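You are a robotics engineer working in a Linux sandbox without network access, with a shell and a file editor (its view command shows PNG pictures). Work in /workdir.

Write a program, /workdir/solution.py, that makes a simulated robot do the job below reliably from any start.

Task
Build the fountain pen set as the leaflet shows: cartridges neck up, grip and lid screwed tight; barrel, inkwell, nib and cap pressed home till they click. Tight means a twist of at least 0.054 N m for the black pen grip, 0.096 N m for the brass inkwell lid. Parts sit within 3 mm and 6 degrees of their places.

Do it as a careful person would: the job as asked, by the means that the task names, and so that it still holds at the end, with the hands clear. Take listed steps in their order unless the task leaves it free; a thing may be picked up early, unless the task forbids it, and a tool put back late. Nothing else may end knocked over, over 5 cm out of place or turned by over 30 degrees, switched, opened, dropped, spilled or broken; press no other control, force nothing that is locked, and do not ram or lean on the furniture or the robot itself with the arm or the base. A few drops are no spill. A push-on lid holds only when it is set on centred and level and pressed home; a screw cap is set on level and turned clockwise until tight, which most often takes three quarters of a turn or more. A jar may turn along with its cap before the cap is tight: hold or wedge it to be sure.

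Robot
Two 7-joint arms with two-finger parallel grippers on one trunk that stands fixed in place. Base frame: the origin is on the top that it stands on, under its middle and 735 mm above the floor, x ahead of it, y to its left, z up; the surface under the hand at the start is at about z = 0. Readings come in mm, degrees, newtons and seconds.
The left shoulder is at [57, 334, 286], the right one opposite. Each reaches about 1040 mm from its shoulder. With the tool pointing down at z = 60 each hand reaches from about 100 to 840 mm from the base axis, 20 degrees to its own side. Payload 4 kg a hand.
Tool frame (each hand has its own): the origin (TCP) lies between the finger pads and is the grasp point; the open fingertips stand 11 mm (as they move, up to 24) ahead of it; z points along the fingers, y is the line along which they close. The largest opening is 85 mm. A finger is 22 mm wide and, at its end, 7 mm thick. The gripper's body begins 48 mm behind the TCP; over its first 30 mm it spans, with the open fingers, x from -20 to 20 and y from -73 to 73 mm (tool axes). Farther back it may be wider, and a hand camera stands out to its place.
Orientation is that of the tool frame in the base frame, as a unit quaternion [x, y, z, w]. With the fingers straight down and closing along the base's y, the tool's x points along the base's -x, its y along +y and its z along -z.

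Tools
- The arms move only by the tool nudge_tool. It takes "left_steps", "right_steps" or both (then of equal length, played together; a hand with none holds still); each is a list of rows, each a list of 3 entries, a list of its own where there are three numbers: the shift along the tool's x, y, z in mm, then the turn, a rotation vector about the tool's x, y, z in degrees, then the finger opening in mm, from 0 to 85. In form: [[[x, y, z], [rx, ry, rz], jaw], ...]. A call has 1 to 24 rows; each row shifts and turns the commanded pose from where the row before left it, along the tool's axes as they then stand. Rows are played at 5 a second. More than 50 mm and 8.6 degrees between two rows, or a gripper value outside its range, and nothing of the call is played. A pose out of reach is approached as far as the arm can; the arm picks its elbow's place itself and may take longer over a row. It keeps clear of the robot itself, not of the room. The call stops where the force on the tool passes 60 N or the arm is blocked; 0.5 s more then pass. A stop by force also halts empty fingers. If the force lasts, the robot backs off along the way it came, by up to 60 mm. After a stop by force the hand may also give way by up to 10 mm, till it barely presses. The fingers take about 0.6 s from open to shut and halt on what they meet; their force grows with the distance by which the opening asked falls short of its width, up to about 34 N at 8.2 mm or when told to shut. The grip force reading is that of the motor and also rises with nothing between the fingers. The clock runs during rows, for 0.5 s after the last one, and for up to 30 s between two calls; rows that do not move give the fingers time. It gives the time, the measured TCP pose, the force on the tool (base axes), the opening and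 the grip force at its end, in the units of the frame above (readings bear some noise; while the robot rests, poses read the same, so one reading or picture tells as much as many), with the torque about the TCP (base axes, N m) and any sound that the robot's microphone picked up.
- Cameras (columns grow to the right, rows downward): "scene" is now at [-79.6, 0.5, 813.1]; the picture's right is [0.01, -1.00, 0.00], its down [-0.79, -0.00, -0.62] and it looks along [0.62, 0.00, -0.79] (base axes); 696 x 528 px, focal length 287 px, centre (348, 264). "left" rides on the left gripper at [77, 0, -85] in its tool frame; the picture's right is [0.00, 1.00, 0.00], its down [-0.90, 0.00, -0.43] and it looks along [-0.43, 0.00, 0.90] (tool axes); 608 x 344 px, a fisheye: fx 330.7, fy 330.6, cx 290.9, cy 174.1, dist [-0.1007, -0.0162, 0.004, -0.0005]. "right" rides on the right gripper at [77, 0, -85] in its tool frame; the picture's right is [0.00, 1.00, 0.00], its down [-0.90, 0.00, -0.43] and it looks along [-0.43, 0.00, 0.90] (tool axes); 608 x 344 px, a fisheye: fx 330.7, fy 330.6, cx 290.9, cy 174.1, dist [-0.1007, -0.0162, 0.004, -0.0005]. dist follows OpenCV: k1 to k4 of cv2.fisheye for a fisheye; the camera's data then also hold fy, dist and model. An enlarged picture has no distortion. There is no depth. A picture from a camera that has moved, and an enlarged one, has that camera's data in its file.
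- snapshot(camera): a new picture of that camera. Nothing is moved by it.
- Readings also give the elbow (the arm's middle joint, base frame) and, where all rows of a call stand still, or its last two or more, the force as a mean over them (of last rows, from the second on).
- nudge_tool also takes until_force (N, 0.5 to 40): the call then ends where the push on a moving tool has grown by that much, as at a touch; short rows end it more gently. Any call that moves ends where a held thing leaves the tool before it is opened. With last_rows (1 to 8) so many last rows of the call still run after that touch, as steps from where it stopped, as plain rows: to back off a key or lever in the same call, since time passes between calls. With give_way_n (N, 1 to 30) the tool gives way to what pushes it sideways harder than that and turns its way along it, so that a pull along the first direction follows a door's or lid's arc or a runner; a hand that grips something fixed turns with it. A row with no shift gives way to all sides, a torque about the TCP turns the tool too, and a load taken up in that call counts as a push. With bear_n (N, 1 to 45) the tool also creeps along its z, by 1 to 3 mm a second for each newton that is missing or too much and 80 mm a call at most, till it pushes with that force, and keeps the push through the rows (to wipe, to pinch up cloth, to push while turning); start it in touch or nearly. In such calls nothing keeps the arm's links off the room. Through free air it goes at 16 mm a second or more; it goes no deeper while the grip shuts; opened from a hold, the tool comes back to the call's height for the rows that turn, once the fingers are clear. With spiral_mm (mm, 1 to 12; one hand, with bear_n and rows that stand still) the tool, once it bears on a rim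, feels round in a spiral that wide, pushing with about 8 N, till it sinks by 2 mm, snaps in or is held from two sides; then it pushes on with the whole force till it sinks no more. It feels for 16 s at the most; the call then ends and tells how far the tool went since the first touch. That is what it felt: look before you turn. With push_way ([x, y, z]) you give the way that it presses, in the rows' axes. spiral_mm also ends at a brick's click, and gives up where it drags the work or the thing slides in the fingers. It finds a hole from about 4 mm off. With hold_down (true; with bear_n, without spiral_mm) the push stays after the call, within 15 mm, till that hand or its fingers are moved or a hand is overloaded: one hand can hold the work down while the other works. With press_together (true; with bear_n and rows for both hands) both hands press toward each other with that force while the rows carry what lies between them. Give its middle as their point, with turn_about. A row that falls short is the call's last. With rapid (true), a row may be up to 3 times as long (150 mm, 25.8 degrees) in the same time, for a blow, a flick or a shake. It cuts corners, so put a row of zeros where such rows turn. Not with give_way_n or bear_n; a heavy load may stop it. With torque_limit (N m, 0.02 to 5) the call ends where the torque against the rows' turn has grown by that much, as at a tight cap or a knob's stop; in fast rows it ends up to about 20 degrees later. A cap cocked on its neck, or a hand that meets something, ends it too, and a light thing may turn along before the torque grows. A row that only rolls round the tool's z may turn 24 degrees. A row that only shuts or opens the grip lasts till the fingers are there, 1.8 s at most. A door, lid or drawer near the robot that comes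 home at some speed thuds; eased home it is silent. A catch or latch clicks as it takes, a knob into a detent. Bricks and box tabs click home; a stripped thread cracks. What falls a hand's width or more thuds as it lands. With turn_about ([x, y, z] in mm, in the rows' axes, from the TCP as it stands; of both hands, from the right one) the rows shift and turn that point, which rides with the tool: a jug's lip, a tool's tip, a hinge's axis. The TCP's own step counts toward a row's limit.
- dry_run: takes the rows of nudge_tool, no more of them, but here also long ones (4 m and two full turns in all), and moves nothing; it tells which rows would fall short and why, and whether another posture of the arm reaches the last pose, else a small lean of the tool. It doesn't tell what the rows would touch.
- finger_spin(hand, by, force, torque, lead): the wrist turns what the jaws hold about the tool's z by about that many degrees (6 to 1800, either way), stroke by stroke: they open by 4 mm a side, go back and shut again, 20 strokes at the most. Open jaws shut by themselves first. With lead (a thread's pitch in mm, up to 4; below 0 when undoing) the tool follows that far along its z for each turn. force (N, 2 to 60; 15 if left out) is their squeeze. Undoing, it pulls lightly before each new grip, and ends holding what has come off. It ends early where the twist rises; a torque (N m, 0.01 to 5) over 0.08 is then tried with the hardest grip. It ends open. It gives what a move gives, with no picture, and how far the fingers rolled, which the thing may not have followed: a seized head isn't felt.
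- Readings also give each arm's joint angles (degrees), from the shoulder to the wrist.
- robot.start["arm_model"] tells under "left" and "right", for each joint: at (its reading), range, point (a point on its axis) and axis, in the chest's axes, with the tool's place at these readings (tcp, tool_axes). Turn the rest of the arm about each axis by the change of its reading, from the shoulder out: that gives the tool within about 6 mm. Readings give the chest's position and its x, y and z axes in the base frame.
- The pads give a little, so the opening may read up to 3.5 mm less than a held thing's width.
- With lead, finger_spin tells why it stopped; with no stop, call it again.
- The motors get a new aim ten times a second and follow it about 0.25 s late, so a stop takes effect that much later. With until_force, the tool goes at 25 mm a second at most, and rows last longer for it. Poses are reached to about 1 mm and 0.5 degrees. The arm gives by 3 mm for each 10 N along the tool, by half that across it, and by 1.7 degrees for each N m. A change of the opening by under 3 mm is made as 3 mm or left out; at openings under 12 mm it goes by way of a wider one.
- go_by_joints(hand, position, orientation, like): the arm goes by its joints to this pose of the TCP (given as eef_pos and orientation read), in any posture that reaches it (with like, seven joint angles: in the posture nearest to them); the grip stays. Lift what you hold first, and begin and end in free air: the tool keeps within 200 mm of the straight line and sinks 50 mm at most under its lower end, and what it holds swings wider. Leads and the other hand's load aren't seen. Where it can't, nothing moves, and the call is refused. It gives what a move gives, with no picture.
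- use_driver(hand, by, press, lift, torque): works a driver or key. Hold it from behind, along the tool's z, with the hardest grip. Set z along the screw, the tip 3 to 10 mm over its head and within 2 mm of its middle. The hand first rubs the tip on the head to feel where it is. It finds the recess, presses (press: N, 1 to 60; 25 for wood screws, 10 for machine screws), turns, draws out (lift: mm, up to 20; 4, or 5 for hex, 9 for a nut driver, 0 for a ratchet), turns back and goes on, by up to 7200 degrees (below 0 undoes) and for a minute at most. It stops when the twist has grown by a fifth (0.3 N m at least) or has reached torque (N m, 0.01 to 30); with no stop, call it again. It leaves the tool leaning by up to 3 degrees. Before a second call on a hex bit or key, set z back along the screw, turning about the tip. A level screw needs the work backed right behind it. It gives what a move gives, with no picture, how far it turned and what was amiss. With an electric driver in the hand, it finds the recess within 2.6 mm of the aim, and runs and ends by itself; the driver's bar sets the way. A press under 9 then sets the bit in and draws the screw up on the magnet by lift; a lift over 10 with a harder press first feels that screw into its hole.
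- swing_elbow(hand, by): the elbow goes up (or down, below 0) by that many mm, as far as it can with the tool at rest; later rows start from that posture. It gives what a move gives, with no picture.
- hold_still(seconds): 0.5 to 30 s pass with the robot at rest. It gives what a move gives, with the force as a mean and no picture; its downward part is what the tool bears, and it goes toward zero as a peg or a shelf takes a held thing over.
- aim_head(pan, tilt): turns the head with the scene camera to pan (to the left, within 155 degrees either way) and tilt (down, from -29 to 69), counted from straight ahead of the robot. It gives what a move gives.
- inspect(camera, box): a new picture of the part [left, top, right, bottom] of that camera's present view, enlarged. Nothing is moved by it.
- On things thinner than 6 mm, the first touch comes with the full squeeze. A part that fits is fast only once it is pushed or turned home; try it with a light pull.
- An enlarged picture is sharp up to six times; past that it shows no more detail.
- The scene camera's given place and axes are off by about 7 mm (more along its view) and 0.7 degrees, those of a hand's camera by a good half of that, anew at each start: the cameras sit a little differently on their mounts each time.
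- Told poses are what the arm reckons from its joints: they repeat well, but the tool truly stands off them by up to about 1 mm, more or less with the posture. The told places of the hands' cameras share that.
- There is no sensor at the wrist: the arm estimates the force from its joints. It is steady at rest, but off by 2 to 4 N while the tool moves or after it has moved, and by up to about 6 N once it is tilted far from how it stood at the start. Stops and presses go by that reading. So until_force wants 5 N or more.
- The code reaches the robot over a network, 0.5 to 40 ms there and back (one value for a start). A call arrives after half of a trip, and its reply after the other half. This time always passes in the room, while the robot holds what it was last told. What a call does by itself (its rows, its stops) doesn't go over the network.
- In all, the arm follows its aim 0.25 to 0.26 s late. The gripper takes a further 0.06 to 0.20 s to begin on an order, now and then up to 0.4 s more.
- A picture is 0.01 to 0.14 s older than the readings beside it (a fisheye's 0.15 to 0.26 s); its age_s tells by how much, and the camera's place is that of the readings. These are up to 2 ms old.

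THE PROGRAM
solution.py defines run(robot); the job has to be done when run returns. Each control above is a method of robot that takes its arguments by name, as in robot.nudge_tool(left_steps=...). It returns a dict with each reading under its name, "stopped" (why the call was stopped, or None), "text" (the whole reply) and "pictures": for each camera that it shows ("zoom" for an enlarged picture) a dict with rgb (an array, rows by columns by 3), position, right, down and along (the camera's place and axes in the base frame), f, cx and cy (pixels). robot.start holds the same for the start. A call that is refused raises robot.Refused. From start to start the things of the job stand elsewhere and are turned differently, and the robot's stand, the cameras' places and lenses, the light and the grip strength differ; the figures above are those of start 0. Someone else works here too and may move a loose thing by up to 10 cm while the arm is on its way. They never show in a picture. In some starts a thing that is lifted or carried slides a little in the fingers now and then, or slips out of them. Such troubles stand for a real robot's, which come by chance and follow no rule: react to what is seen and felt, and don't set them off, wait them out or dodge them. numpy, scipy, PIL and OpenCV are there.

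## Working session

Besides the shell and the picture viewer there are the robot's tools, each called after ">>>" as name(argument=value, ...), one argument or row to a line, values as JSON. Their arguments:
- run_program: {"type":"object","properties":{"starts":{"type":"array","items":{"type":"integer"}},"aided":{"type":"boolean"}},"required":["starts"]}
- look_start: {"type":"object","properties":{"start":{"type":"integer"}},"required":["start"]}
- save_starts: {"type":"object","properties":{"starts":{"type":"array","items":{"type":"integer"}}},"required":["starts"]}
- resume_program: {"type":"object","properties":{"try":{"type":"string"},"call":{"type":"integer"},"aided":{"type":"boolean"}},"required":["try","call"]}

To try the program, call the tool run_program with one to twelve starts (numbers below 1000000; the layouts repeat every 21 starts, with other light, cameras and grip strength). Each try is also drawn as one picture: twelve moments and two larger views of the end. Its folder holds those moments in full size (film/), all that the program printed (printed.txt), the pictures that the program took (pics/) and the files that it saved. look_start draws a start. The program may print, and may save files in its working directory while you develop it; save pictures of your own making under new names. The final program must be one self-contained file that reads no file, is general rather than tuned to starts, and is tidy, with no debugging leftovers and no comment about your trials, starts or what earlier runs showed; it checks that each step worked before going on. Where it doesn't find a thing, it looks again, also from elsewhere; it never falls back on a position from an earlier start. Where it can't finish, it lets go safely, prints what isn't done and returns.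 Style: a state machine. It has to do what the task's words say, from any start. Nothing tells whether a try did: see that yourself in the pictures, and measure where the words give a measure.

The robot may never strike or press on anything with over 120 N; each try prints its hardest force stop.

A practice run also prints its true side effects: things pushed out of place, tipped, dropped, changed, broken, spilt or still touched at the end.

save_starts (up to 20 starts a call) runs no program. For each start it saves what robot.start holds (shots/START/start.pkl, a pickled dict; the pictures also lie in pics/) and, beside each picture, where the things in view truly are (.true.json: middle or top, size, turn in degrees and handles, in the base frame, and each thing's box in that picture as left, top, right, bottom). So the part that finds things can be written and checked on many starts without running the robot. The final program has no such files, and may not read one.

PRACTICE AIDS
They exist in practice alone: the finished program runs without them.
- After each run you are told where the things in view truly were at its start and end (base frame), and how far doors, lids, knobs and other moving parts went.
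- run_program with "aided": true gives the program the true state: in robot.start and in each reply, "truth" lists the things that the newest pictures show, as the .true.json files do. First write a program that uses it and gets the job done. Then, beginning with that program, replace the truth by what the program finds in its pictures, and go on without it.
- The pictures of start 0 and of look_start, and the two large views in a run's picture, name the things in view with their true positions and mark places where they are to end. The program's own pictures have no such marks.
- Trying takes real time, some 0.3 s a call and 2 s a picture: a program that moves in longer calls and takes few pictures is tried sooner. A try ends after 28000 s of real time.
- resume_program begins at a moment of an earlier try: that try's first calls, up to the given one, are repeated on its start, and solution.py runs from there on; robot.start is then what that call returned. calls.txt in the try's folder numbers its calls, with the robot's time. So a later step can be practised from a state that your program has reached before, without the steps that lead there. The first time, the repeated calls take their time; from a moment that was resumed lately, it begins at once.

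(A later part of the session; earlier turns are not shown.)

```bash
cd /workdir && cat dev/src/4_*.py dev/src/7_*.py
```

```text
# -------------------------------------------------------------------- arms

WRIST_BACK = 310.0
MAX_ROWS = 24


class Link:
    """The line to the robot: keeps the newest readings, and counts the catches heard to snap in and not to pop out again."""

    def __init__(self, robot):
        self.robot, self.readings, self.clicks = robot, robot.start, 0

    def call(self, control, **arguments):
        try:
            reply = getattr(self.robot, control)(**arguments)
        except self.robot.Refused as refusal:
            raise Setback(f"{control} was refused: {refusal}") from refusal
        if "left_eef_pos" in reply:
            self.readings = reply
        heard = " ".join(line for line in reply["text"].splitlines() if line.startswith("heard:"))
        self.clicks += heard.count("snap") - heard.count("pop")
        return reply


class Arm:
    def __init__(self, link, name):
        self.link, self.name = link, name
        self.side = 1 if name == "left" else -1
        self.shoulder = vec(58, 334 * self.side, 286)
        self.rest = pointing_down((250, 740 * self.side, 300), 0)
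        self.jaw = 85.0
        self.noted = None, None

    def reading(self, what):
        return self.link.readings[f"{self.name}_{what}"]

    @property
    def tool(self):
        readings, pose = self.noted
        if readings is self.link.readings:
            return pose
        return Pose(self.reading("eef_pos"), Rotation.from_quat(self.reading("orientation")).as_matrix())

    def note(self, tool):
        """Takes a finer reading of the tool's pose, which holds till the next readings come."""
        self.noted = self.link.readings, tool

    @property
    def width(self):
        return self.reading("gripper_width")

    @property
    def upthrust(self):
        return self.reading("force")[2]

    def to_wrist(self, tool):
        return tool.origin - WRIST_BACK * tool.axes[:, 2] - self.shoulder

    def swing(self, tool):
        """How far the camera faces away from straight out; the last joint has to make up for it."""
        return wrap(heading_and_lean(tool)[0] - bearing(self.to_wrist(tool)))

    def path(self, start, goal, start_swing, pace, roll_pace=8.0):
        """Poses from start to goal, a row apart, that never wind the last joint through its end."""
        heading0, lean0 = heading_and_lean(start)
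        heading1, lean1 = heading_and_lean(goal)
        wanted = self.swing(goal) - start_swing + bearing(self.to_wrist(goal)) - bearing(self.to_wrist(start))
        roll = wanted + wrap(heading1 - heading0 - wanted)
        shift = goal.origin - start.origin
        turn = abs(roll) + np.linalg.norm(lean1 - lean0)
        count = int(np.ceil(max(np.linalg.norm(shift) / pace, turn / roll_pace, 1)))
        return [pointing_down(start.origin + t * shift, heading0 + t * roll, lean0 + t * (lean1 - lean0))
                for t in np.arange(1, count + 1) / count]

    def play(self, rows, **options):
        for first in range(0, len(rows), MAX_ROWS):
            reply = self.link.call("nudge_tool", **{f"{self.name}_steps": rows[first:first + MAX_ROWS]}, **options)
            if reply["stopped"]:
                break
        return reply

    def row(self, shift=(0, 0, 0), turn=(0, 0, 0)):
        return [[float(v) for v in shift], [float(v) for v in turn], float(self.jaw)]

    def move(self, *goals, pace=35.0, roll_pace=8.0, **options):
        """Goes through the goals and returns why the robot stopped short, if it did."""
        poses = [self.tool]
        joint = -self.side * self.reading("joint angles")[6]
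        swing = joint + wrap(self.swing(poses[0]) - joint)
        for goal in goals:
            poses += self.path(poses[-1], goal, swing, pace, roll_pace)
            swing = self.swing(goal)
        steps = [a.inverse() @ b for a, b in zip(poses, poses[1:])]
        return self.play([self.row(step.origin, rotvec_of(step.axes)) for step in steps], **options)["stopped"]

    def shift(self, by, pace=15.0, **options):
        return self.move(self.tool.shifted(by), pace=pace, **options)

    def roll(self, angle, pace, sink=0.0, **options):
        """Turns about the tool's z, clockwise as seen from behind it."""
        count = int(np.ceil(abs(angle) / pace))
        return self.play([self.row(sink / count * Z, angle / count * Z)] * count, **options)["stopped"]

    def set_jaw(self, opening):
        self.jaw = opening
        self.play([self.row()] * 3)
        return self.width

    def unfold(self):
        """Takes the elbow-up posture at the arm's resting place, unless the arm stands so."""
        out = abs(bearing(self.to_wrist(self.rest)))
        like = [-out, 20, 0, 83, 0, 77, out]
        if near(self.tool, self.rest, 10, 10) and np.allclose(self.reading("joint angles"), like, atol=25):
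            return
        self.link.call("go_by_joints", hand=self.name, position=self.rest.origin.tolist(),
                       orientation=Rotation.from_matrix(self.rest.axes).as_quat().tolist(), like=like)


# ------------------------------------------------------------------- plans

REACH = (255.0, 720.0)  # of the wrist, from the shoulder
MAX_SWING = 145.0
LEANS = (0, 8, -8, 15, -15)
GAPS = (8, 5, 3)  # between an open finger and what it is to grasp
HEADROOM = 16.0
PEN_HEIGHT = 160.0
DETOUR = 6.0  # the cost of first shifting a part to where there is more room
PASSING = 3.5  # the usual cost of passing a part from hand to hand
MEETING = vec(350, 0, 0)  # the hands pass things over above this spot


@dataclass(frozen=True)
class Step:
    """A step of the leaflet. Heights are those of the part's foot, in the stand's frame."""
    part: str
    fastening: str   # "click", "push" or "screw"
    spot: tuple
    clear: float     # above this it is clear of what it goes on
    entered: float   # below this it has surely gone in
    let_go: float
    home: float
    turns: int = 0

    def seat(self, height, turn=0.0):
        return upright((*self.spot, height), turn)


STEPS = [
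    Step("barrel", "click", (0, 0), 48, 44, 22, 22),
    Step("cartridge 1", "push", (0, 0), 92, 83, 59, 32),
    Step("grip", "screw", (0, 0), 105, 96, 88, 85, turns=3),
    Step("nib", "click", (0, 0), 120, 116, 110, 110),
    Step("cap", "click", (0, 0), 144, 112, 97, 97),
    Step("inkwell", "click", (-58, 0), 21, 18, 13, 13),
    Step("lid", "screw", (-58, 0), 53, 51.7, 49, 45, turns=2),
    Step("cartridge 2", "push", (58, 17.8), 42, 38, 22, 22),
    Step("cartridge 3", "push", (58, -17.8), 42, 38, 22, 22),
]


def step_of(name):
    return next(step for step in STEPS if step.part == name)


def raised(tool, rise):
    """The tool's pose drawn back upward, as steeply as can be without moving the fingers sideways."""
    way = Z - tool.axes[2, 1] * tool.axes[:, 1]
    return tool.shifted(rise * way / way[2])


@dataclass
class Plan:
    """A pose for a hand, reached from `rise` above it."""
    arm: Arm
    tool: Pose
    cost: float
    width: float = 0.0    # of what comes between the fingers
    opening: float = 0.0
    rise: float = 0.0
    aside: bool = False

    @property
    def hover(self):
        return raised(self.tool, self.rise)

    def costlier(self, by):
        return replace(self, cost=self.cost + by)


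def cheapest(plans):
    return min(plans, key=lambda plan: plan.cost, default=Plan(None, Pose(), np.inf))


def feasible(plan, purpose):
    if plan.cost == np.inf:
        raise Setback(f"no hand gets into place to {purpose}")
    return plan


@functools.lru_cache
def hand_points(*openings):
    """Points all over the hand, with the fingers at each of the openings."""
    boxes = [(box, 4.0 if k < 6 else 12.0) for opening in openings for k, box in enumerate(hand_boxes(opening))]
    return np.vstack([grid(*(np.linspace(low, high, int((high - low) / spacing) + 2) for low, high in box))
                      for box, spacing in dict.fromkeys(boxes)])


def crowding(relief, tool, *openings):
    """The cost of how near the hand comes to things."""
    points = hand_points(*openings)
    lift = np.where(points[:, 2] < -40, 3.0, 0.3)
    points = tool.place(points)
    for margin, cost in ((12, 0.0), (8, 0.4), (4, 1.2), (2, 4.0), (0, 9.0)):
        if np.all(points[:, 2] - lift > relief.under(points, margin)):
            return cost
    return np.inf


def screening(relief, tool, rise):
    """The cost of something standing between the fingertips' goal and the camera of the hand above it."""
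    sight = np.linspace(tool.place(MOUNT.origin) + rise * Z, tool.place(20 * Z), 40)[:30]
    return 4.0 * np.any(sight[:, 2] < relief.under(sight, 4))


def hands_meet(one, its_opening, other, other_opening):
    points = one.local(other.place(hand_points(other_opening)))[:, None]
    spans = vec(*hand_boxes(its_opening))
    margins = np.where(np.arange(len(spans)) < 6, 1.5, 10.0)[:, None]
    return ((points > spans[..., 0] - margins) & (points < spans[..., 1] + margins)).all(-1).any()


def strain(arm, tool):
    """The cost of how near a pose comes to the arm's limits."""
    reach, swing = np.linalg.norm(arm.to_wrist(tool)), abs(arm.swing(tool))
    if not REACH[0] <= reach <= REACH[1] or swing > MAX_SWING:
        return np.inf
    return (max(0.0, REACH[0] + 35 - reach, reach - REACH[1] + 60) / 45) ** 2 + (swing / 130) ** 4


def leant(tips, heading, lean, width):
    """The tool's pose with the fingertips' middle at a point, leant about the line along which they close."""
    tool = pointing_down(tips, heading)
    tool = tool.turned(lean * tool.axes[:, 1])
    return tool.shifted(-fingertip(width) * tool.axes[:, 2])


def droop(lean):
    """How far a leaning fingertip's lower corner is below its middle."""
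    return 11 * abs(np.sin(np.radians(lean)))


def lean_cost(lean):
    return (lean / 11) ** 2


@functools.lru_cache
def from_above(pinch, width, headings, leans=LEANS):
    """Tool poses in an upright part's frame, each with its cost."""
    return [(leant((pinch + droop(lean)) * Z, heading, lean, width), lean_cost(lean))
            for heading in headings for lean in leans]


def grasps_by_top(name, part=Pose()):
    """Grasps from which a part can be put in, each as the tool's pose, the width held and a cost."""
    kind = kind_of(name)
    return [(part @ tool, kind.width, cost + (name == "cap") * (heading_and_lean(tool)[0] / 60) ** 2)
            for tool, cost in from_above(kind.pinch, kind.width, kind.headings)]


def grasps_at(spot, headings, width, relief, banks=(0,)):
    """Grasps that reach as far beyond a spot as there is room for; `banks` lean the hand to the side."""
    grasps = []
    for heading, lean, bank in itertools.product(headings, LEANS, banks):
        tool = leant(spot, heading, lean, width)
        tool = tool.turned(bank * tool.axes[:, 0], spot)
        points = tool.place(hand_points(width, width + 2 * GAPS[-1]))
        depths = {min(8.0, (points[:, 2] - relief.under(points, margin)).min() - 1.2) for margin in (0, 4)}
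        grasps += [(tool.shifted(depth * tool.axes[:, 2]), width, lean_cost(lean) + lean_cost(bank) + 1 / depth)
                   for depth in depths if depth > 1]
    return grasps


def grasps_by_foot(kind, part, relief):
    """Grasps of a part that lies or is upside down; they leave its top free for the other hand."""
    if part.tilt > 150:
        return grasps_at(part.place((kind.waist + 3) * Z), [part.spun(turn).yaw for turn in kind.headings], kind.width, relief)
    along = bearing(part.axes[:, 2])
    return grasps_at(part.place(kind.waist * Z), (along, along + 180), kind.width, relief, kind.banks)


def grasps_anyhow(kind, part, relief):
    """Grasps that will do to shift a part: anywhere along it, or by its two ends."""
    if part.tilt < 30:
        return [(part @ tool, kind.width, cost) for tool, cost in from_above(kind.pinch, kind.width, kind.headings)]
    if part.tilt > 150:
        return grasps_by_foot(kind, part, relief)
    length, along, grasps = kind.shape.length, bearing(part.axes[:, 2]), []
    for waist in np.linspace(-4, length + 4, 9):
        grasps += [(tool, width, cost + abs(waist - length / 2) / 20) for tool, width, cost in grasps_at(
            part.place(waist * Z), (along, along + 180), kind.width, relief, kind.banks)]
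    for offset in (-7, 0, 7) if kind.shape is not NIB else ():
        grasps += [(tool, width, cost + 1 + abs(offset) / 7) for tool, width, cost in grasps_at(
            middle_of(kind.shape, part) + offset * level(along + 90), (along + 90, along - 90), length, relief)]
    return grasps


class Planner:
    """Chooses hands and their poses."""

    def __init__(self, world, arms):
        self.world, self.arms = world, arms
        self.failed = []  # poses that a hand didn't get to or on with

    def other(self, arm):
        return self.arms[arm is self.arms[0]]

    def rate(self, arm, tool, width, rise, relief, gaps=GAPS):
        """A plan for a pose, with the fingers as far open beside a width as there is room for."""
        cost = strain(arm, tool) + strain(arm, tool.shifted(rise * Z))
        if cost == np.inf:
            return Plan(arm, tool, cost)
        distance, angle = apart(arm.tool.at_height(0), tool.at_height(0))
        cost += 0.4 * min(1.0, distance / 10) + 0.3 * min(1.0, angle / 15) + screening(relief, tool, rise)
        cost += sum(1 + 2 * near(pose.at_height(0), tool.at_height(0), 50, 40) for other, pose in self.failed if other is arm)
        return cheapest(Plan(arm, tool, cost + (gaps[0] - gap) / 5 + crowding(relief, tool, width, width + 2 * gap),
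                             width, min(85.0, width + 2 * gap), rise) for gap in gaps)

    def seating(self, step):
        """A function that plans, for an arm and the part's pose in its hand, where to put the part in."""
        kind, relief, known = kind_of(step.part), self.world.relief(self.world.column(step.spot)), {}
        seats = [self.world.stand @ step.seat(step.let_go, turn) for turn in np.arange(0, 360, kind.symmetry or 15)]

        def plan(arm, part):
            plans = []
            for tool in (seat @ part.inverse() for seat in seats):
                key = arm, *np.round(tool.axes.ravel(), 2)
                if key not in known:
                    known[key] = self.rate(arm, tool, kind.width, step.clear + HEADROOM - step.let_go, relief, gaps=(4,))
                plans.append(known[key])
            return cheapest(plans)

        return plan

    def pick(self, step):
        """Where to grasp a loose part so that it can go on to its place, or else to somewhere with more room."""
        kind, part = kind_of(step.part), self.world.loose[step.part]
        relief, seating = self.world.relief([step.part]), self.seating(step)
        top = part.place(kind.shape.corners)[:, 2].max()

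        def rated(arm, grasps):
            return [self.rate(arm, tool, width, max(40.0, top + HEADROOM + fingertip(0) - tool.origin[2]), relief).costlier(cost)
                    for tool, width, cost in grasps]

        plans = []
        for arm in self.arms:
            if part.tilt < 30:
                plans += [plan.costlier(seating(arm, plan.tool.inverse() @ part).cost)
                          for plan in rated(arm, grasps_by_top(step.part, part)) if plan.cost < np.inf]
            else:
                plans += self.with_passing(rated(arm, grasps_by_foot(kind, part, relief)), step, part)
        if cheapest(plans).cost > DETOUR + PASSING * (part.tilt >= 30) and not self.world.racked(step.part):
            plans += [replace(plan.costlier(DETOUR + PASSING * (part.tilt >= 30)), aside=True) for arm in self.arms
                      for plan in rated(arm, grasps_anyhow(kind, part, relief))]
        return feasible(cheapest(plans), f"pick up the {step.part}")

    def with_passing(self, plans, step, part):
        """The best plan with the hand's camera toward either end of the part, with the cost of passing the part on."""
        best = [cheapest(plan for plan in plans if end * plan.tool.axes[:, 0] @ part.axes[:, 2] >= 0) for end in (1, -1)]
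        return [plan.costlier(self.passing(Hold(plan.arm, step.part, plan.tool.inverse() @ part), step)[1].cost)
                for plan in best if plan.cost < np.inf]

    def passing(self, hold, step, meeting=None):
        """The giving hand's pose, unless that is settled, and the plan for the hand that takes the part by its top."""
        kind, giver, taker = kind_of(hold.name), hold.arm, self.other(hold.arm)
        relief, seating = self.world.relief(), self.seating(step)
        toward = taker.side * Y
        lean = unit(np.cross(-Z, toward)) * np.clip(hold.slant / 2, 40, 90)
        heading = bearing(toward if hold.part.axes[0, 2] > 0 else -toward)
        best = None, cheapest([])
        for offer in [meeting] if meeting else [pointing_down(MEETING + z * Z, heading, lean) for z in range(130, 280, 35)]:
            cost = strain(giver, offer) + crowding(relief, offer, kind.width + 16) + offer.origin[2] / 100
            for tool, _, extra in grasps_by_top(hold.name, offer @ hold.part):
                extra += 2 * (tool.axes[:, 1] @ offer.axes[:, 1]) ** 2  # crossed fingers centre the part both ways
                if cost + extra + strain(taker, tool) >= best[1].cost:
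                    continue
                plan = self.rate(taker, tool, kind.width, 0.0, relief, gaps=(8,)).costlier(cost + extra)
                if plan.cost < best[1].cost and not hands_meet(offer, kind.width + 16, tool, plan.opening):
                    plan = plan.costlier(seating(taker, tool.inverse() @ offer @ hold.part).cost)
                    best = (offer, plan) if plan.cost < best[1].cost else best
        return best

    def at_part(self, name, pinch, width, headings=ALL_ROUND, leans=LEANS, gap=5):
        """Plans for the fingertips at a height on a built-in part once it is home, for both arms and all headings."""
        step = step_of(name)
        part, relief = self.world.stand @ step.seat(step.home), self.world.relief(self.world.column(step.spot))
        rise = max(0.0, self.world.top_at(step.spot) + HEADROOM - part.origin[2] - pinch)
        return [self.rate(arm, part @ tool, width, rise, relief, (gap,)).costlier(cost)
                for arm in self.arms for tool, cost in from_above(pinch, width, headings, leans)]

    def strokes(self, step):
        """The plan for the start of the screwing strokes, and how far each of them turns."""
        plans = self.at_part(step.part, kind_of(step.part).pinch, kind_of(step.part).width, leans=(0,))
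        options = []
        for ring in (plans[:len(ALL_ROUND)], plans[len(ALL_ROUND):]):
            for first, count in itertools.product(range(len(ring)), range(2, 11)):
                worst = max(ring[first - k].cost for k in range(count + 1))
                options.append((ring[first].costlier(3 * worst + 48 / count), 15.0 * count))
        plan, stroke = min(options, key=lambda option: option[0].cost)
        return feasible(plan, f"screw the {step.part}"), stroke

    def viewpoints(self, spot):
        """Two plans for one hand, from which its camera sees a spot from different sides."""
        relief, plans = self.world.relief(), []
        for arm, heading, rise in itertools.product(self.arms, range(0, 360, 30), (80, 120, 160)):
            low = pointing_down(spot + 20 * Z, heading)
            cost = crowding(relief, raised(low, rise - HEADROOM), 85.0) + screening(relief, low, rise) + rise / 50
            plans.append(Plan(arm, low, cost + strain(arm, raised(low, rise)), rise=rise))
        first = feasible(cheapest(plans), "look closely")
        second = cheapest(plan for plan in plans if plan.arm is first.arm and 80 < apart(plan.tool, first.tool)[1] < 130)
        return first, feasible(second, "look closely")

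    def free_spot(self, hold):
        """Where to set a held part down on the board, well away from everything."""
        shape, relief, board = kind_of(hold.name).shape, self.world.relief(), self.world.board
        plans = []
        for spot in board.place(grid(range(-320, 321, 40), range(-100, 101, 40), (0,))):
            room = sum(relief.under(spot, margin) <= BOARD_TOP + 1 for margin in (30, 50, 70))
            tool = pointing_down(spot, bearing(spot - hold.arm.shoulder))
            tool = tool.shifted((BOARD_TOP - (tool @ hold.part).place(shape.corners)[:, 2].min()) * Z)
            if room:
                plan = self.rate(hold.arm, tool, hold.arm.width, shape.span + HEADROOM, relief)
                plans.append(plan.costlier(np.linalg.norm(spot - board.origin) / 200 - 2 * room))
        return feasible(cheapest(plans), f"set down the {hold.name}")

    def route(self, arm, goal, hold):
        """Poses that lead up, across and down to a goal, no higher than it takes to clear everything."""
        relief, start, points = self.world.relief(), arm.tool, hand_points(round(arm.width), round(arm.jaw))
        if hold and hold.arm is arm:
            points = np.vstack([points, hold.part.place(kind_of(hold.name).shape.skin)])
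        cruise, unknown = 0.0, 0.0 if "stand" in self.world.loose else PEN_HEIGHT
        for pose in [start, *arm.path(start, goal, arm.swing(start), 12.0)]:
            placed, wrist = pose.place(points), arm.to_wrist(pose)
            over_things = (np.maximum(relief.under(placed, 10), unknown) + HEADROOM - 4 - placed[:, 2]).max()
            over_shoulder = np.sqrt(max(0.0, REACH[0] ** 2 - wrist[:2] @ wrist[:2])) - abs(wrist[2])
            cruise = max(cruise, pose.origin[2] + max(over_things, over_shoulder if over_shoulder > 0 else -np.inf))
        up = [start.at_height(cruise)] if cruise > start.origin[2] + 1 else []
        over = [goal.at_height(cruise)] if cruise > goal.origin[2] + 1 else []
        return [*up, *over, goal]
```

```bash
cd /workdir && cat dev/src/8_*.py
```

```text
# --------------------------------------------------------------------- job

MAX_SETBACKS = 10   # for one step
TOUCH = 7.0         # the force that ends a feeling move
BUMP = 12.0         # the force that ends a move close by things
GIVE = 0.3          # how far the arm gives for each newton
GRIP_TWIST, LID_TWIST = 0.078, 0.22


def foot_height(arm, tool_at):
    """The height in the stand's frame of a held part, given the tool's pose as a function of that height."""
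    return arm.tool.origin[2] - tool_at(0).origin[2]


class State(enum.Enum):
    ORIENT = enum.auto()
    SURVEY = enum.auto()
    SWEEP = enum.auto()
    EXAMINE = enum.auto()
    PICK = enum.auto()
    SET_DOWN = enum.auto()
    HAND_OVER = enum.auto()
    INSERT = enum.auto()
    PUSH = enum.auto()
    SCREW = enum.auto()
    RESEAT = enum.auto()
    SQUARE = enum.auto()
    CHECK = enum.auto()
    RECOVER = enum.auto()
    FINISH = enum.auto()
    DONE = enum.auto()


class Job:
    """The state machine: each state has a method of its name that returns the next state."""

    def __init__(self, robot):
        self.link, self.world = Link(robot), World()
        self.arms = [Arm(self.link, "left"), Arm(self.link, "right")]
        self.eyes, self.planner = Eyes(self.link, self.world), Planner(self.world, self.arms)
        self.steps = list(STEPS)
        self.hold = None
        self.oriented = self.examined = self.fastened = self.askew = False
        self.clicks_due = 1
        self.turned = 0.0
        self.setbacks = 0

    def run(self):
        state = State.ORIENT
        while state is not State.DONE:
            try:
                state = getattr(self, state.name.lower())()
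            except Setback as setback:
                print(f"{state.name}: {setback}")
                self.setbacks += 1
                state = State.RECOVER if self.setbacks <= MAX_SETBACKS else State.FINISH

    @property
    def step(self):
        return self.steps[0]

    def onward(self):
        """The state that takes the present step on from where it stands."""
        if self.hold and (self.hold.aside or self.hold.setbacks >= 3):
            return State.SET_DOWN
        if self.hold:
            return State.HAND_OVER if self.hold.slant > 45 else State.INSERT
        if self.step.part not in self.world.built:
            return State.PICK
        if not self.fastened:
            return State.SCREW if self.step.fastening == "screw" else State.PUSH
        if self.link.clicks < self.clicks_due:
            return State.RESEAT
        return State.SQUARE if self.askew else State.CHECK

    def missing(self):
        known = [*self.world.loose, *self.world.built, *self.held()]
        return [name for name in ("stand", self.step.part) if name not in known]

    def held(self):
        return [self.hold.name] if self.hold else []

    # States

    def orient(self):
        """Finds the board, and checks the cameras against the fingers and against each other."""
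        for arm in self.arms:
            arm.unfold()
        self.eyes.find_board()
        racks, expected, seen = ("pen rack", "cartridge rack"), [], []
        for arm, rack in zip(self.arms, racks):
            expected.append(self.world.fixed[rack][1].origin)
            heading = bearing(expected[-1] - arm.shoulder)
            self.travel(arm, pointing_down(expected[-1], heading).at_height(215), 85.0)
            seen.append(self.eyes.calibrate(arm, rack))
        turn = wrap(bearing(seen[1] - seen[0]) - bearing(expected[1] - expected[0]))
        board = self.world.board.turned(turn * Z, np.mean(expected, 0))
        self.eyes.move_board(board.shifted(np.mean(seen, 0) - np.mean(expected, 0)))
        self.oriented = True
        return State.SURVEY

    def survey(self):
        """With both hands out of the way, looks over the board from the head."""
        for arm in self.arms:
            self.park(arm)
        self.eyes.survey(self.held())
        self.examined = False
        if self.missing() == [self.step.part] and best_fit(self.eyes.leads.get(self.step.part, [])).score >= SEEN:
            return State.EXAMINE
        return State.SWEEP if self.missing() else self.onward()

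    def sweep(self):
        """Looks for what is missing from elsewhere: with the hands' cameras, from beyond the board."""
        for arm in [arm for arm in self.arms if not (self.hold and self.hold.arm is arm)]:
            for along in (300, 0):
                spot = self.world.board.place((-arm.side * along, 0, 0))
                self.travel(arm, pointing_down(spot + 70 * X, 0).at_height(280), 85.0)
                self.eyes.scan(arm, spot, self.missing())
                if not self.missing():
                    return self.onward()
        if "stand" in self.missing():
            raise Setback("the stand is nowhere in sight")
        return State.EXAMINE

    def examine(self):
        """Follows the leads to the missing part, and looks at each spot closely from two sides."""
        name = self.step.part
        while self.eyes.leads.get(name):
            spot, pictures = self.eyes.follow_lead(name), []
            for plan in self.planner.viewpoints(spot):
                self.travel(plan.arm, plan.hover, 85.0)
                pictures.append(self.eyes.from_hand(plan.arm, around(spot, kind_of(name).shape.span / 2 + 35)))
            if self.eyes.examine(name, pictures, spot):
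                self.examined = True
                return self.onward()
        raise Setback(f"the {name} is nowhere in sight")

    def pick(self):
        """Goes over the part, looks at it unless that has just been done, grasps it and lifts it."""
        name = self.step.part
        plan = self.planner.pick(self.step)
        for _ in range(0 if self.examined else 3):
            self.travel(plan.arm, plan.hover, plan.opening)
            if not self.eyes.sight(plan.arm, name):
                return State.EXAMINE
            plan = self.planner.pick(self.step)
            if near(plan.arm.tool.at_height(0), plan.hover.at_height(0), 5, 8):
                break
        else:
            self.travel(plan.arm, plan.hover, plan.opening)
        arm = plan.arm
        self.descend(plan, plan.tool)
        idle = arm.upthrust
        self.grasp(plan)
        part = self.world.loose.pop(name)
        self.hold = Hold(arm, name, plan.tool.inverse() @ part, plan.aside)
        self.eyes.leads.clear()
        if not self.withdraw(arm, plan.hover.origin[2], idle):
            self.hold, self.world.loose[name] = None, part
            raise Setback(f"the {name} is stuck")
        return self.onward()

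    def set_down(self):
        """Sets the held part down where the board is free."""
        hold, plan = self.hold, self.planner.free_spot(self.hold)
        self.travel(hold.arm, plan.hover)
        hold.arm.move(plan.tool.shifted(8 * Z), pace=10)
        hold.arm.move(plan.tool.shifted(-1.5 * Z), pace=2, until_force=TOUCH)
        self.expect_held()
        self.hold, self.world.loose[hold.name] = None, plan.tool @ hold.part
        hold.arm.set_jaw(plan.opening)
        hold.arm.shift(plan.rise * Z)
        return State.SURVEY

    def hand_over(self):
        """Holds out a part that was picked up lying, and takes it by its top with the other hand."""
        hold, kind = self.hold, kind_of(self.hold.name)
        giver = hold.arm
        offer, plan = self.planner.passing(hold, self.step)
        if plan.cost == np.inf:
            hold.aside = True
            raise Setback(f"the {hold.name} can't be passed on as it is held")
        self.travel(giver, offer)
        self.eyes.in_hand(self.eyes.from_hand(giver, around(giver.tool.place(15 * Z), kind.shape.span)), hold)
        offer = giver.tool
        for look in range(5):
            plan = feasible(self.planner.passing(hold, self.step, offer)[1], f"take over the {hold.name}")
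            taker, back = plan.arm, -plan.tool.axes[:, 2]
            ready = plan.tool.shifted((kind.shape.length - kind.pinch + HEADROOM) * back)
            if near(taker.tool, ready, 5, 6):
                break
            taker.jaw = plan.opening
            self.go(taker, *([] if look else self.planner.route(taker, ready.shifted(70 * back), None)), ready)
            self.eyes.offered(taker, hold, offer)
        else:
            hold.aside = True
            raise Setback(f"it is unclear how the {hold.name} is held")
        if taker.move(ready.shifted(-4 * back), plan.tool, pace=5, until_force=BUMP):
            self.planner.failed.append((taker, plan.tool))
            raise Setback(f"the {taker.name} hand met something on its way to the {hold.name}")
        self.expect_held()
        self.grasp(plan)
        giver.set_jaw(giver.width + 16)
        self.hold = Hold(taker, hold.name, plan.tool.inverse() @ offer @ hold.part)
        giver.shift(-60 * offer.axes[:, 2])
        self.park(giver)
        return State.INSERT

    def insert(self):
        """Carries the part over its place, feels it in, presses it as far as the fingers can, and lets go."""
        step, hold = self.step, self.hold
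        arm = hold.arm
        plan = self.planner.seating(step)(arm, hold.part)
        if plan.cost == np.inf:
            hold.aside = True
            raise Setback(f"the {step.part} can't be put in as it is held")
        turn = (self.world.stand.inverse() @ plan.tool @ hold.part).yaw
        turn -= wrap(turn, kind_of(step.part).symmetry or 15)
        self.fastened, self.turned = False, 0.0
        self.travel(arm, plan.hover)
        for _ in range(3):
            tool_at = self.aim(turn)
            idle = arm.upthrust
            if self.feel_in(arm, step, tool_at) or not self.withdraw(arm, plan.hover.origin[2], idle):
                break
        else:
            self.planner.failed.append((arm, plan.tool))
            raise Setback(f"the {step.part} doesn't go in")
        if step.fastening != "screw":
            self.fastened = self.press(arm, step, tool_at(step.let_go).origin[2], idle, step.let_go == step.home)
        if self.fastened and step.part == "cap":  # the pen has play in its socket, and pressing may have leant it
            arm.shift(((self.world.stand @ step.seat(0)).origin - middle_of(CAP, arm.tool @ hold.part)) * (1, 1, 0), pace=2)
        self.world.built[step.part] = step.seat(step.home if self.fastened else foot_height(arm, tool_at))
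        self.hold = None
        self.let_go(plan)
        return self.onward()

    def push(self):
        """Presses the part home: on its top with the shut fingertips, but the nib by its collar."""
        step, kind = self.step, kind_of(self.step.part)
        by_collar = step.part == "nib"
        plans = (self.planner.at_part(step.part, kind.pinch, kind.width) if by_collar
                 else self.planner.at_part(step.part, kind.shape.length, 0.0, gap=0))
        plan = feasible(cheapest(plans), f"press the {step.part} home")
        arm, home = plan.arm, self.approach(plan)
        proud, idle = max(0.0, self.world.built[step.part].origin[2] - step.home), arm.upthrust
        self.descend(plan, home.shifted((proud + 5 * (not by_collar)) * Z))
        self.grasp(plan)
        arm.move(home, pace=2, until_force=TOUCH)
        self.fastened = self.press(arm, step, home.origin[2], idle)
        self.world.built[step.part] = step.seat(step.home + (0 if self.fastened else arm.tool.origin[2] - home.origin[2]))
        self.let_go(plan)
        if not self.fastened:
            raise Setback(f"the {step.part} doesn't go home")
        return self.onward()

    def screw(self):
        """Runs the part down its thread stroke by stroke, then twists it till it proves tight."""
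        step = self.step
        plan, stroke = self.planner.strokes(step)
        arm, home = plan.arm, self.approach(plan)
        whole = 360.0 * step.turns
        overrun, prove = (-40, self.prove_grip) if step.part == "grip" else (30, self.prove_lid)

        def start():
            return home.shifted(max(0.0, 1 - self.turned / whole) * (step.let_go - step.home) * Z)

        self.descend(plan, start())
        for _ in range(40):
            angle = min(stroke, whole + overrun - self.turned)
            if angle > 5:
                self.grasp(plan, plan.width - 2)  # so light a grasp slips before the thread takes harm
                self.turned += angle
                arm.roll(angle, 15 if self.turned < whole - 30 else 4, sink=1 + angle / whole * (step.let_go - step.home))
            else:
                self.fastened = prove(plan, min(75.0, stroke))
            arm.set_jaw(plan.opening)
            if self.fastened:
                break
            self.go(arm, start(), roll_pace=20)
        self.askew = step.part == "grip"
        self.let_go(plan)
        if not self.fastened:
            raise Setback(f"the {step.part} doesn't get tight")
        return self.onward()

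    def reseat(self):
        """A click is missing: tries the topmost clicking part with a light pull, and presses it in anew if it comes."""
        clicking = [step for step in STEPS if step.fastening == "click" and step.part in self.world.column(self.step.spot)]
        step, kind = clicking[-1], kind_of(clicking[-1].part)
        plans = self.planner.at_part(step.part, kind.pinch, kind.width, kind.headings)
        plan = feasible(cheapest(plans), f"hold the {step.part}")
        self.descend(plan, self.approach(plan))
        self.grasp(plan)
        arm, home, clicks = plan.arm, plan.arm.tool, self.link.clicks

        def tool_at(height):
            return home.shifted((height - step.home) * Z)

        arm.shift((max(other.clear - other.home for other in clicking) + 8) * Z, pace=2, until_force=5)
        if foot_height(arm, tool_at) < step.home + 4:
            self.clicks_due = clicks
            arm.move(home, pace=2)
        else:
            self.clicks_due, idle = self.link.clicks + 1, arm.upthrust
            if self.feel_in(arm, step, tool_at):
                self.press(arm, step, home.origin[2], idle)
        self.let_go(plan)
        if self.link.clicks < self.clicks_due:
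            raise Setback(f"the {step.part} doesn't click in")
        return self.onward()

    def square(self):
        """Turns the barrel back to the middle of its play in the socket, if the screwing has taken that up."""
        kind = kind_of("barrel")
        plan = feasible(cheapest(self.planner.at_part("barrel", 57.0, kind.width, kind.headings, (0,))), "square the barrel")
        square = self.approach(plan)
        for _ in range(3):
            turn = self.eyes.barrel_turn(plan.arm, self.step)
            if abs(turn) < 2.5:
                break
            self.descend(plan, square.turned(turn * Z))
            self.grasp(plan)
            plan.arm.roll(turn + np.copysign(2, turn), 2)
            self.let_go(plan)
        self.askew = False
        return self.onward()

    def check(self):
        """Sees that the part sits where it should, and goes on to the next step."""
        step = self.step
        plans = self.planner.at_part(step.part, kind_of(step.part).shape.length + HEADROOM, 20.0)
        self.approach(feasible(cheapest(plans), f"look at the {step.part}"))
        proud = self.world.built[step.part].origin[2] - step.home
        if proud > (3.0 if step.fastening == "screw" else 6.0):
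            self.fastened = False
            raise Setback(f"the {step.part} stands {proud:.1f} mm proud")
        self.world.built[step.part] = step.seat(step.home)
        print(f"The {step.part} is in place.")
        self.steps.pop(0)
        if not self.steps:
            return State.FINISH
        self.fastened, self.setbacks, self.clicks_due = False, 0, self.link.clicks + (self.step.fastening == "click")
        self.planner.failed.clear()
        self.eyes.leads.clear()
        return State.SURVEY

    def recover(self):
        """Frees the empty hands from whatever they were at."""
        if not self.oriented:
            return State.ORIENT
        if self.hold:
            self.hold.setbacks += 1
        for arm in self.arms:
            if not (self.hold and self.hold.arm is arm) and not near(arm.tool, arm.rest, 10, 10):
                arm.set_jaw(min(85.0, max(arm.jaw, arm.width + 8 * (arm.jaw < arm.width - 1))))
                arm.shift(-45 * arm.tool.axes[:, 2], until_force=25)
                self.park(arm)
        return State.SURVEY

    def finish(self):
        """Sets down what is still held, takes the hands clear and tells what isn't done."""
        for action in [self.set_down] * bool(self.hold) + [functools.partial(self.park, arm) for arm in self.arms]:
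            try:
                action()
            except Setback as setback:
                print(f"FINISH: {setback}")
        print("Not done: " + ", ".join(step.part for step in self.steps) if self.steps else "The pen set is built.")
        return State.DONE

    # Actions

    def go(self, arm, *goals, **options):
        """Moves through free air, and sees that the hand got there and still has what it held."""
        for stretch in (goals, goals[-1:]):
            stopped = arm.move(*stretch, **options)
            self.expect_held()
            if stopped:
                break
            if near(arm.tool, goals[-1], 3, 2):
                return
        self.planner.failed.append((arm, goals[-1]))
        raise Setback(f"the {arm.name} hand didn't get to its goal: {stopped or 'it fell short'}")

    def travel(self, arm, goal, opening=None):
        self.park(self.planner.other(arm))
        arm.jaw = arm.jaw if opening is None else opening
        self.go(arm, *self.planner.route(arm, goal, self.hold))

    def park(self, arm):
        if not near(arm.tool, arm.rest, 10, 10):
            self.go(arm, *self.planner.route(arm, arm.rest, self.hold))
            arm.unfold()

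    def descend(self, plan, tool):
        """Lines the hand up over a pose and lowers it there, with the fingers as the plan has them."""
        arm = plan.arm
        arm.jaw = plan.opening
        stopped = arm.move(raised(tool, arm.tool.origin[2] - 4 - tool.origin[2]), tool, pace=5, until_force=BUMP)
        if stopped and not near(arm.tool, tool, 2.5, 3):
            self.planner.failed.append((arm, plan.tool))
            raise Setback(f"the {arm.name} hand met something on its way down")

    def grasp(self, plan, jaw=0.0):
        if not -3.6 < plan.arm.set_jaw(jaw) - plan.width < 4:
            raise Setback(f"the fingers closed to {plan.arm.width:.0f} mm instead of {plan.width:.0f}")

    def expect_held(self):
        if self.hold and self.hold.arm.width < 3:
            hold, self.hold = self.hold, None
            middle = middle_of(kind_of(hold.name).shape, hold.arm.tool @ hold.part)
            self.eyes.lose(hold.name, Fit(Pose(middle).at_height(self.world.relief().under(middle, 4) - 14), SEEN))
            raise Setback(f"the {hold.name} slipped out of the fingers")

    def let_go(self, plan):
        plan.arm.set_jaw(plan.opening)
        plan.arm.shift((self.world.top_at(self.step.spot) + HEADROOM + fingertip(0) - plan.arm.tool.origin[2]) * Z)

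    def approach(self, plan):
        """Goes over the step's part on the stand and looks; returns the plan's pose, corrected by what is seen."""
        believed = self.world.stand @ self.step.seat(0)
        self.travel(plan.arm, plan.hover, max(plan.opening, 24.0))
        seen = self.eyes.seated(plan.arm, self.step)
        if seen is None:
            self.planner.failed.append((plan.arm, plan.tool))
            raise Setback(f"the {self.step.part} isn't on the stand")
        return upright(seen.origin, self.world.stand.yaw).at_height(believed.origin[2]) @ believed.inverse() @ plan.tool

    def aim(self, turn):
        """Lines the held part up over its place; returns the tool's pose as a function of the part's height."""
        step, hold = self.step, self.hold
        arm, shape = hold.arm, kind_of(step.part).shape

        def tool_at(height):
            return frame @ step.seat(height, turn) @ hold.part.inverse()

        for _ in range(3):
            mouth = self.world.stand.place((*step.spot, step.entered))
            picture = self.eyes.from_hand(arm, np.vstack([around(mouth, 50), (arm.tool @ hold.part).place(shape.corners)]))
            part = self.eyes.in_hand(picture, hold)
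            host = self.eyes.host(picture.screened([(shape, part)], mouth, 100), step)
            frame = self.world.stand.shifted((host.place((*step.spot, step.entered))
                                              - self.world.stand.place((*step.spot, step.entered))) * (1, 1, 0))
            if near(arm.tool, tool_at(step.clear + HEADROOM), 3, 2):
                break
            self.go(arm, tool_at(step.clear + HEADROOM), pace=10)
        return tool_at

    def feel_in(self, arm, step, tool_at):
        """Lowers a part till it bears; if that is on a rim, feels round for the hole. Tells whether it is in."""
        arm.move(tool_at(step.clear + 4), pace=6)
        arm.move(tool_at(step.let_go - 1.5), pace=2, until_force=TOUCH)
        self.expect_held()
        cocked = step.part == "lid" and not near(arm.tool.at_height(0), tool_at(0).at_height(0), 1.3, 3)
        if cocked or foot_height(arm, tool_at) > step.entered:
            arm.play([arm.row()] * 3, bear_n=10, spiral_mm=3, push_way=(-Z @ arm.tool.axes).tolist())
            self.expect_held()
        return foot_height(arm, tool_at) <= step.entered

    def withdraw(self, arm, height, idle):
        """Lifts the held part, unless something heavy would come along. Tells whether it is lifted."""
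        seat = arm.tool
        for goal in (seat.shifted(10 * Z), seat.at_height(height)):
            self.go(arm, goal, pace=5)
            if idle - arm.upthrust > TOUCH:
                arm.move(seat, pace=2)
                return False
        return True

    def press(self, arm, step, goal, idle, to_home=True):
        """Pushes down harder step by step till the part clicks or bottoms, then eases off. Tells whether it is home."""
        clicks = step.fastening == "click"
        limit, lowest = 48.0 if clicks else 22.0, goal - (2.5 if to_home else 0.0)
        for _ in range(25):
            push, height = arm.upthrust - idle, arm.tool.origin[2]
            if clicks and self.link.clicks >= self.clicks_due or push > limit or height < lowest + 0.5:
                break
            arm.shift(-min(3.0, (limit + 4 - push) * GIVE) * Z, pace=1.5)
        if push > 5:
            arm.shift((push - 2) * GIVE * Z)
        bottomed = to_home and push > limit and height < goal + (0.7 if clicks else 3.0)
        return bool(clicks and self.link.clicks >= self.clicks_due or bottomed)

    def prove_grip(self, plan, angle):
        """Turns the grip on by an angle at most; tells whether the twist twice rose to more than is asked for."""
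        replies = (self.link.call("finger_spin", hand=plan.arm.name, by=by, force=25, torque=GRIP_TWIST) for by in (angle, 25))
        return all("torque" in (reply["stopped"] or "") for reply in replies)

    def prove_lid(self, plan, angle):
        """Turns the lid on by an angle at most; tells whether the twist rose at once to more than is asked for."""
        self.grasp(plan, plan.width - 4)
        before = plan.arm.tool
        return bool(plan.arm.roll(min(angle, 36), 1.5, torque_limit=LID_TWIST)) and apart(before, plan.arm.tool)[1] < 14


def run(robot):
    Job(robot).run()
```

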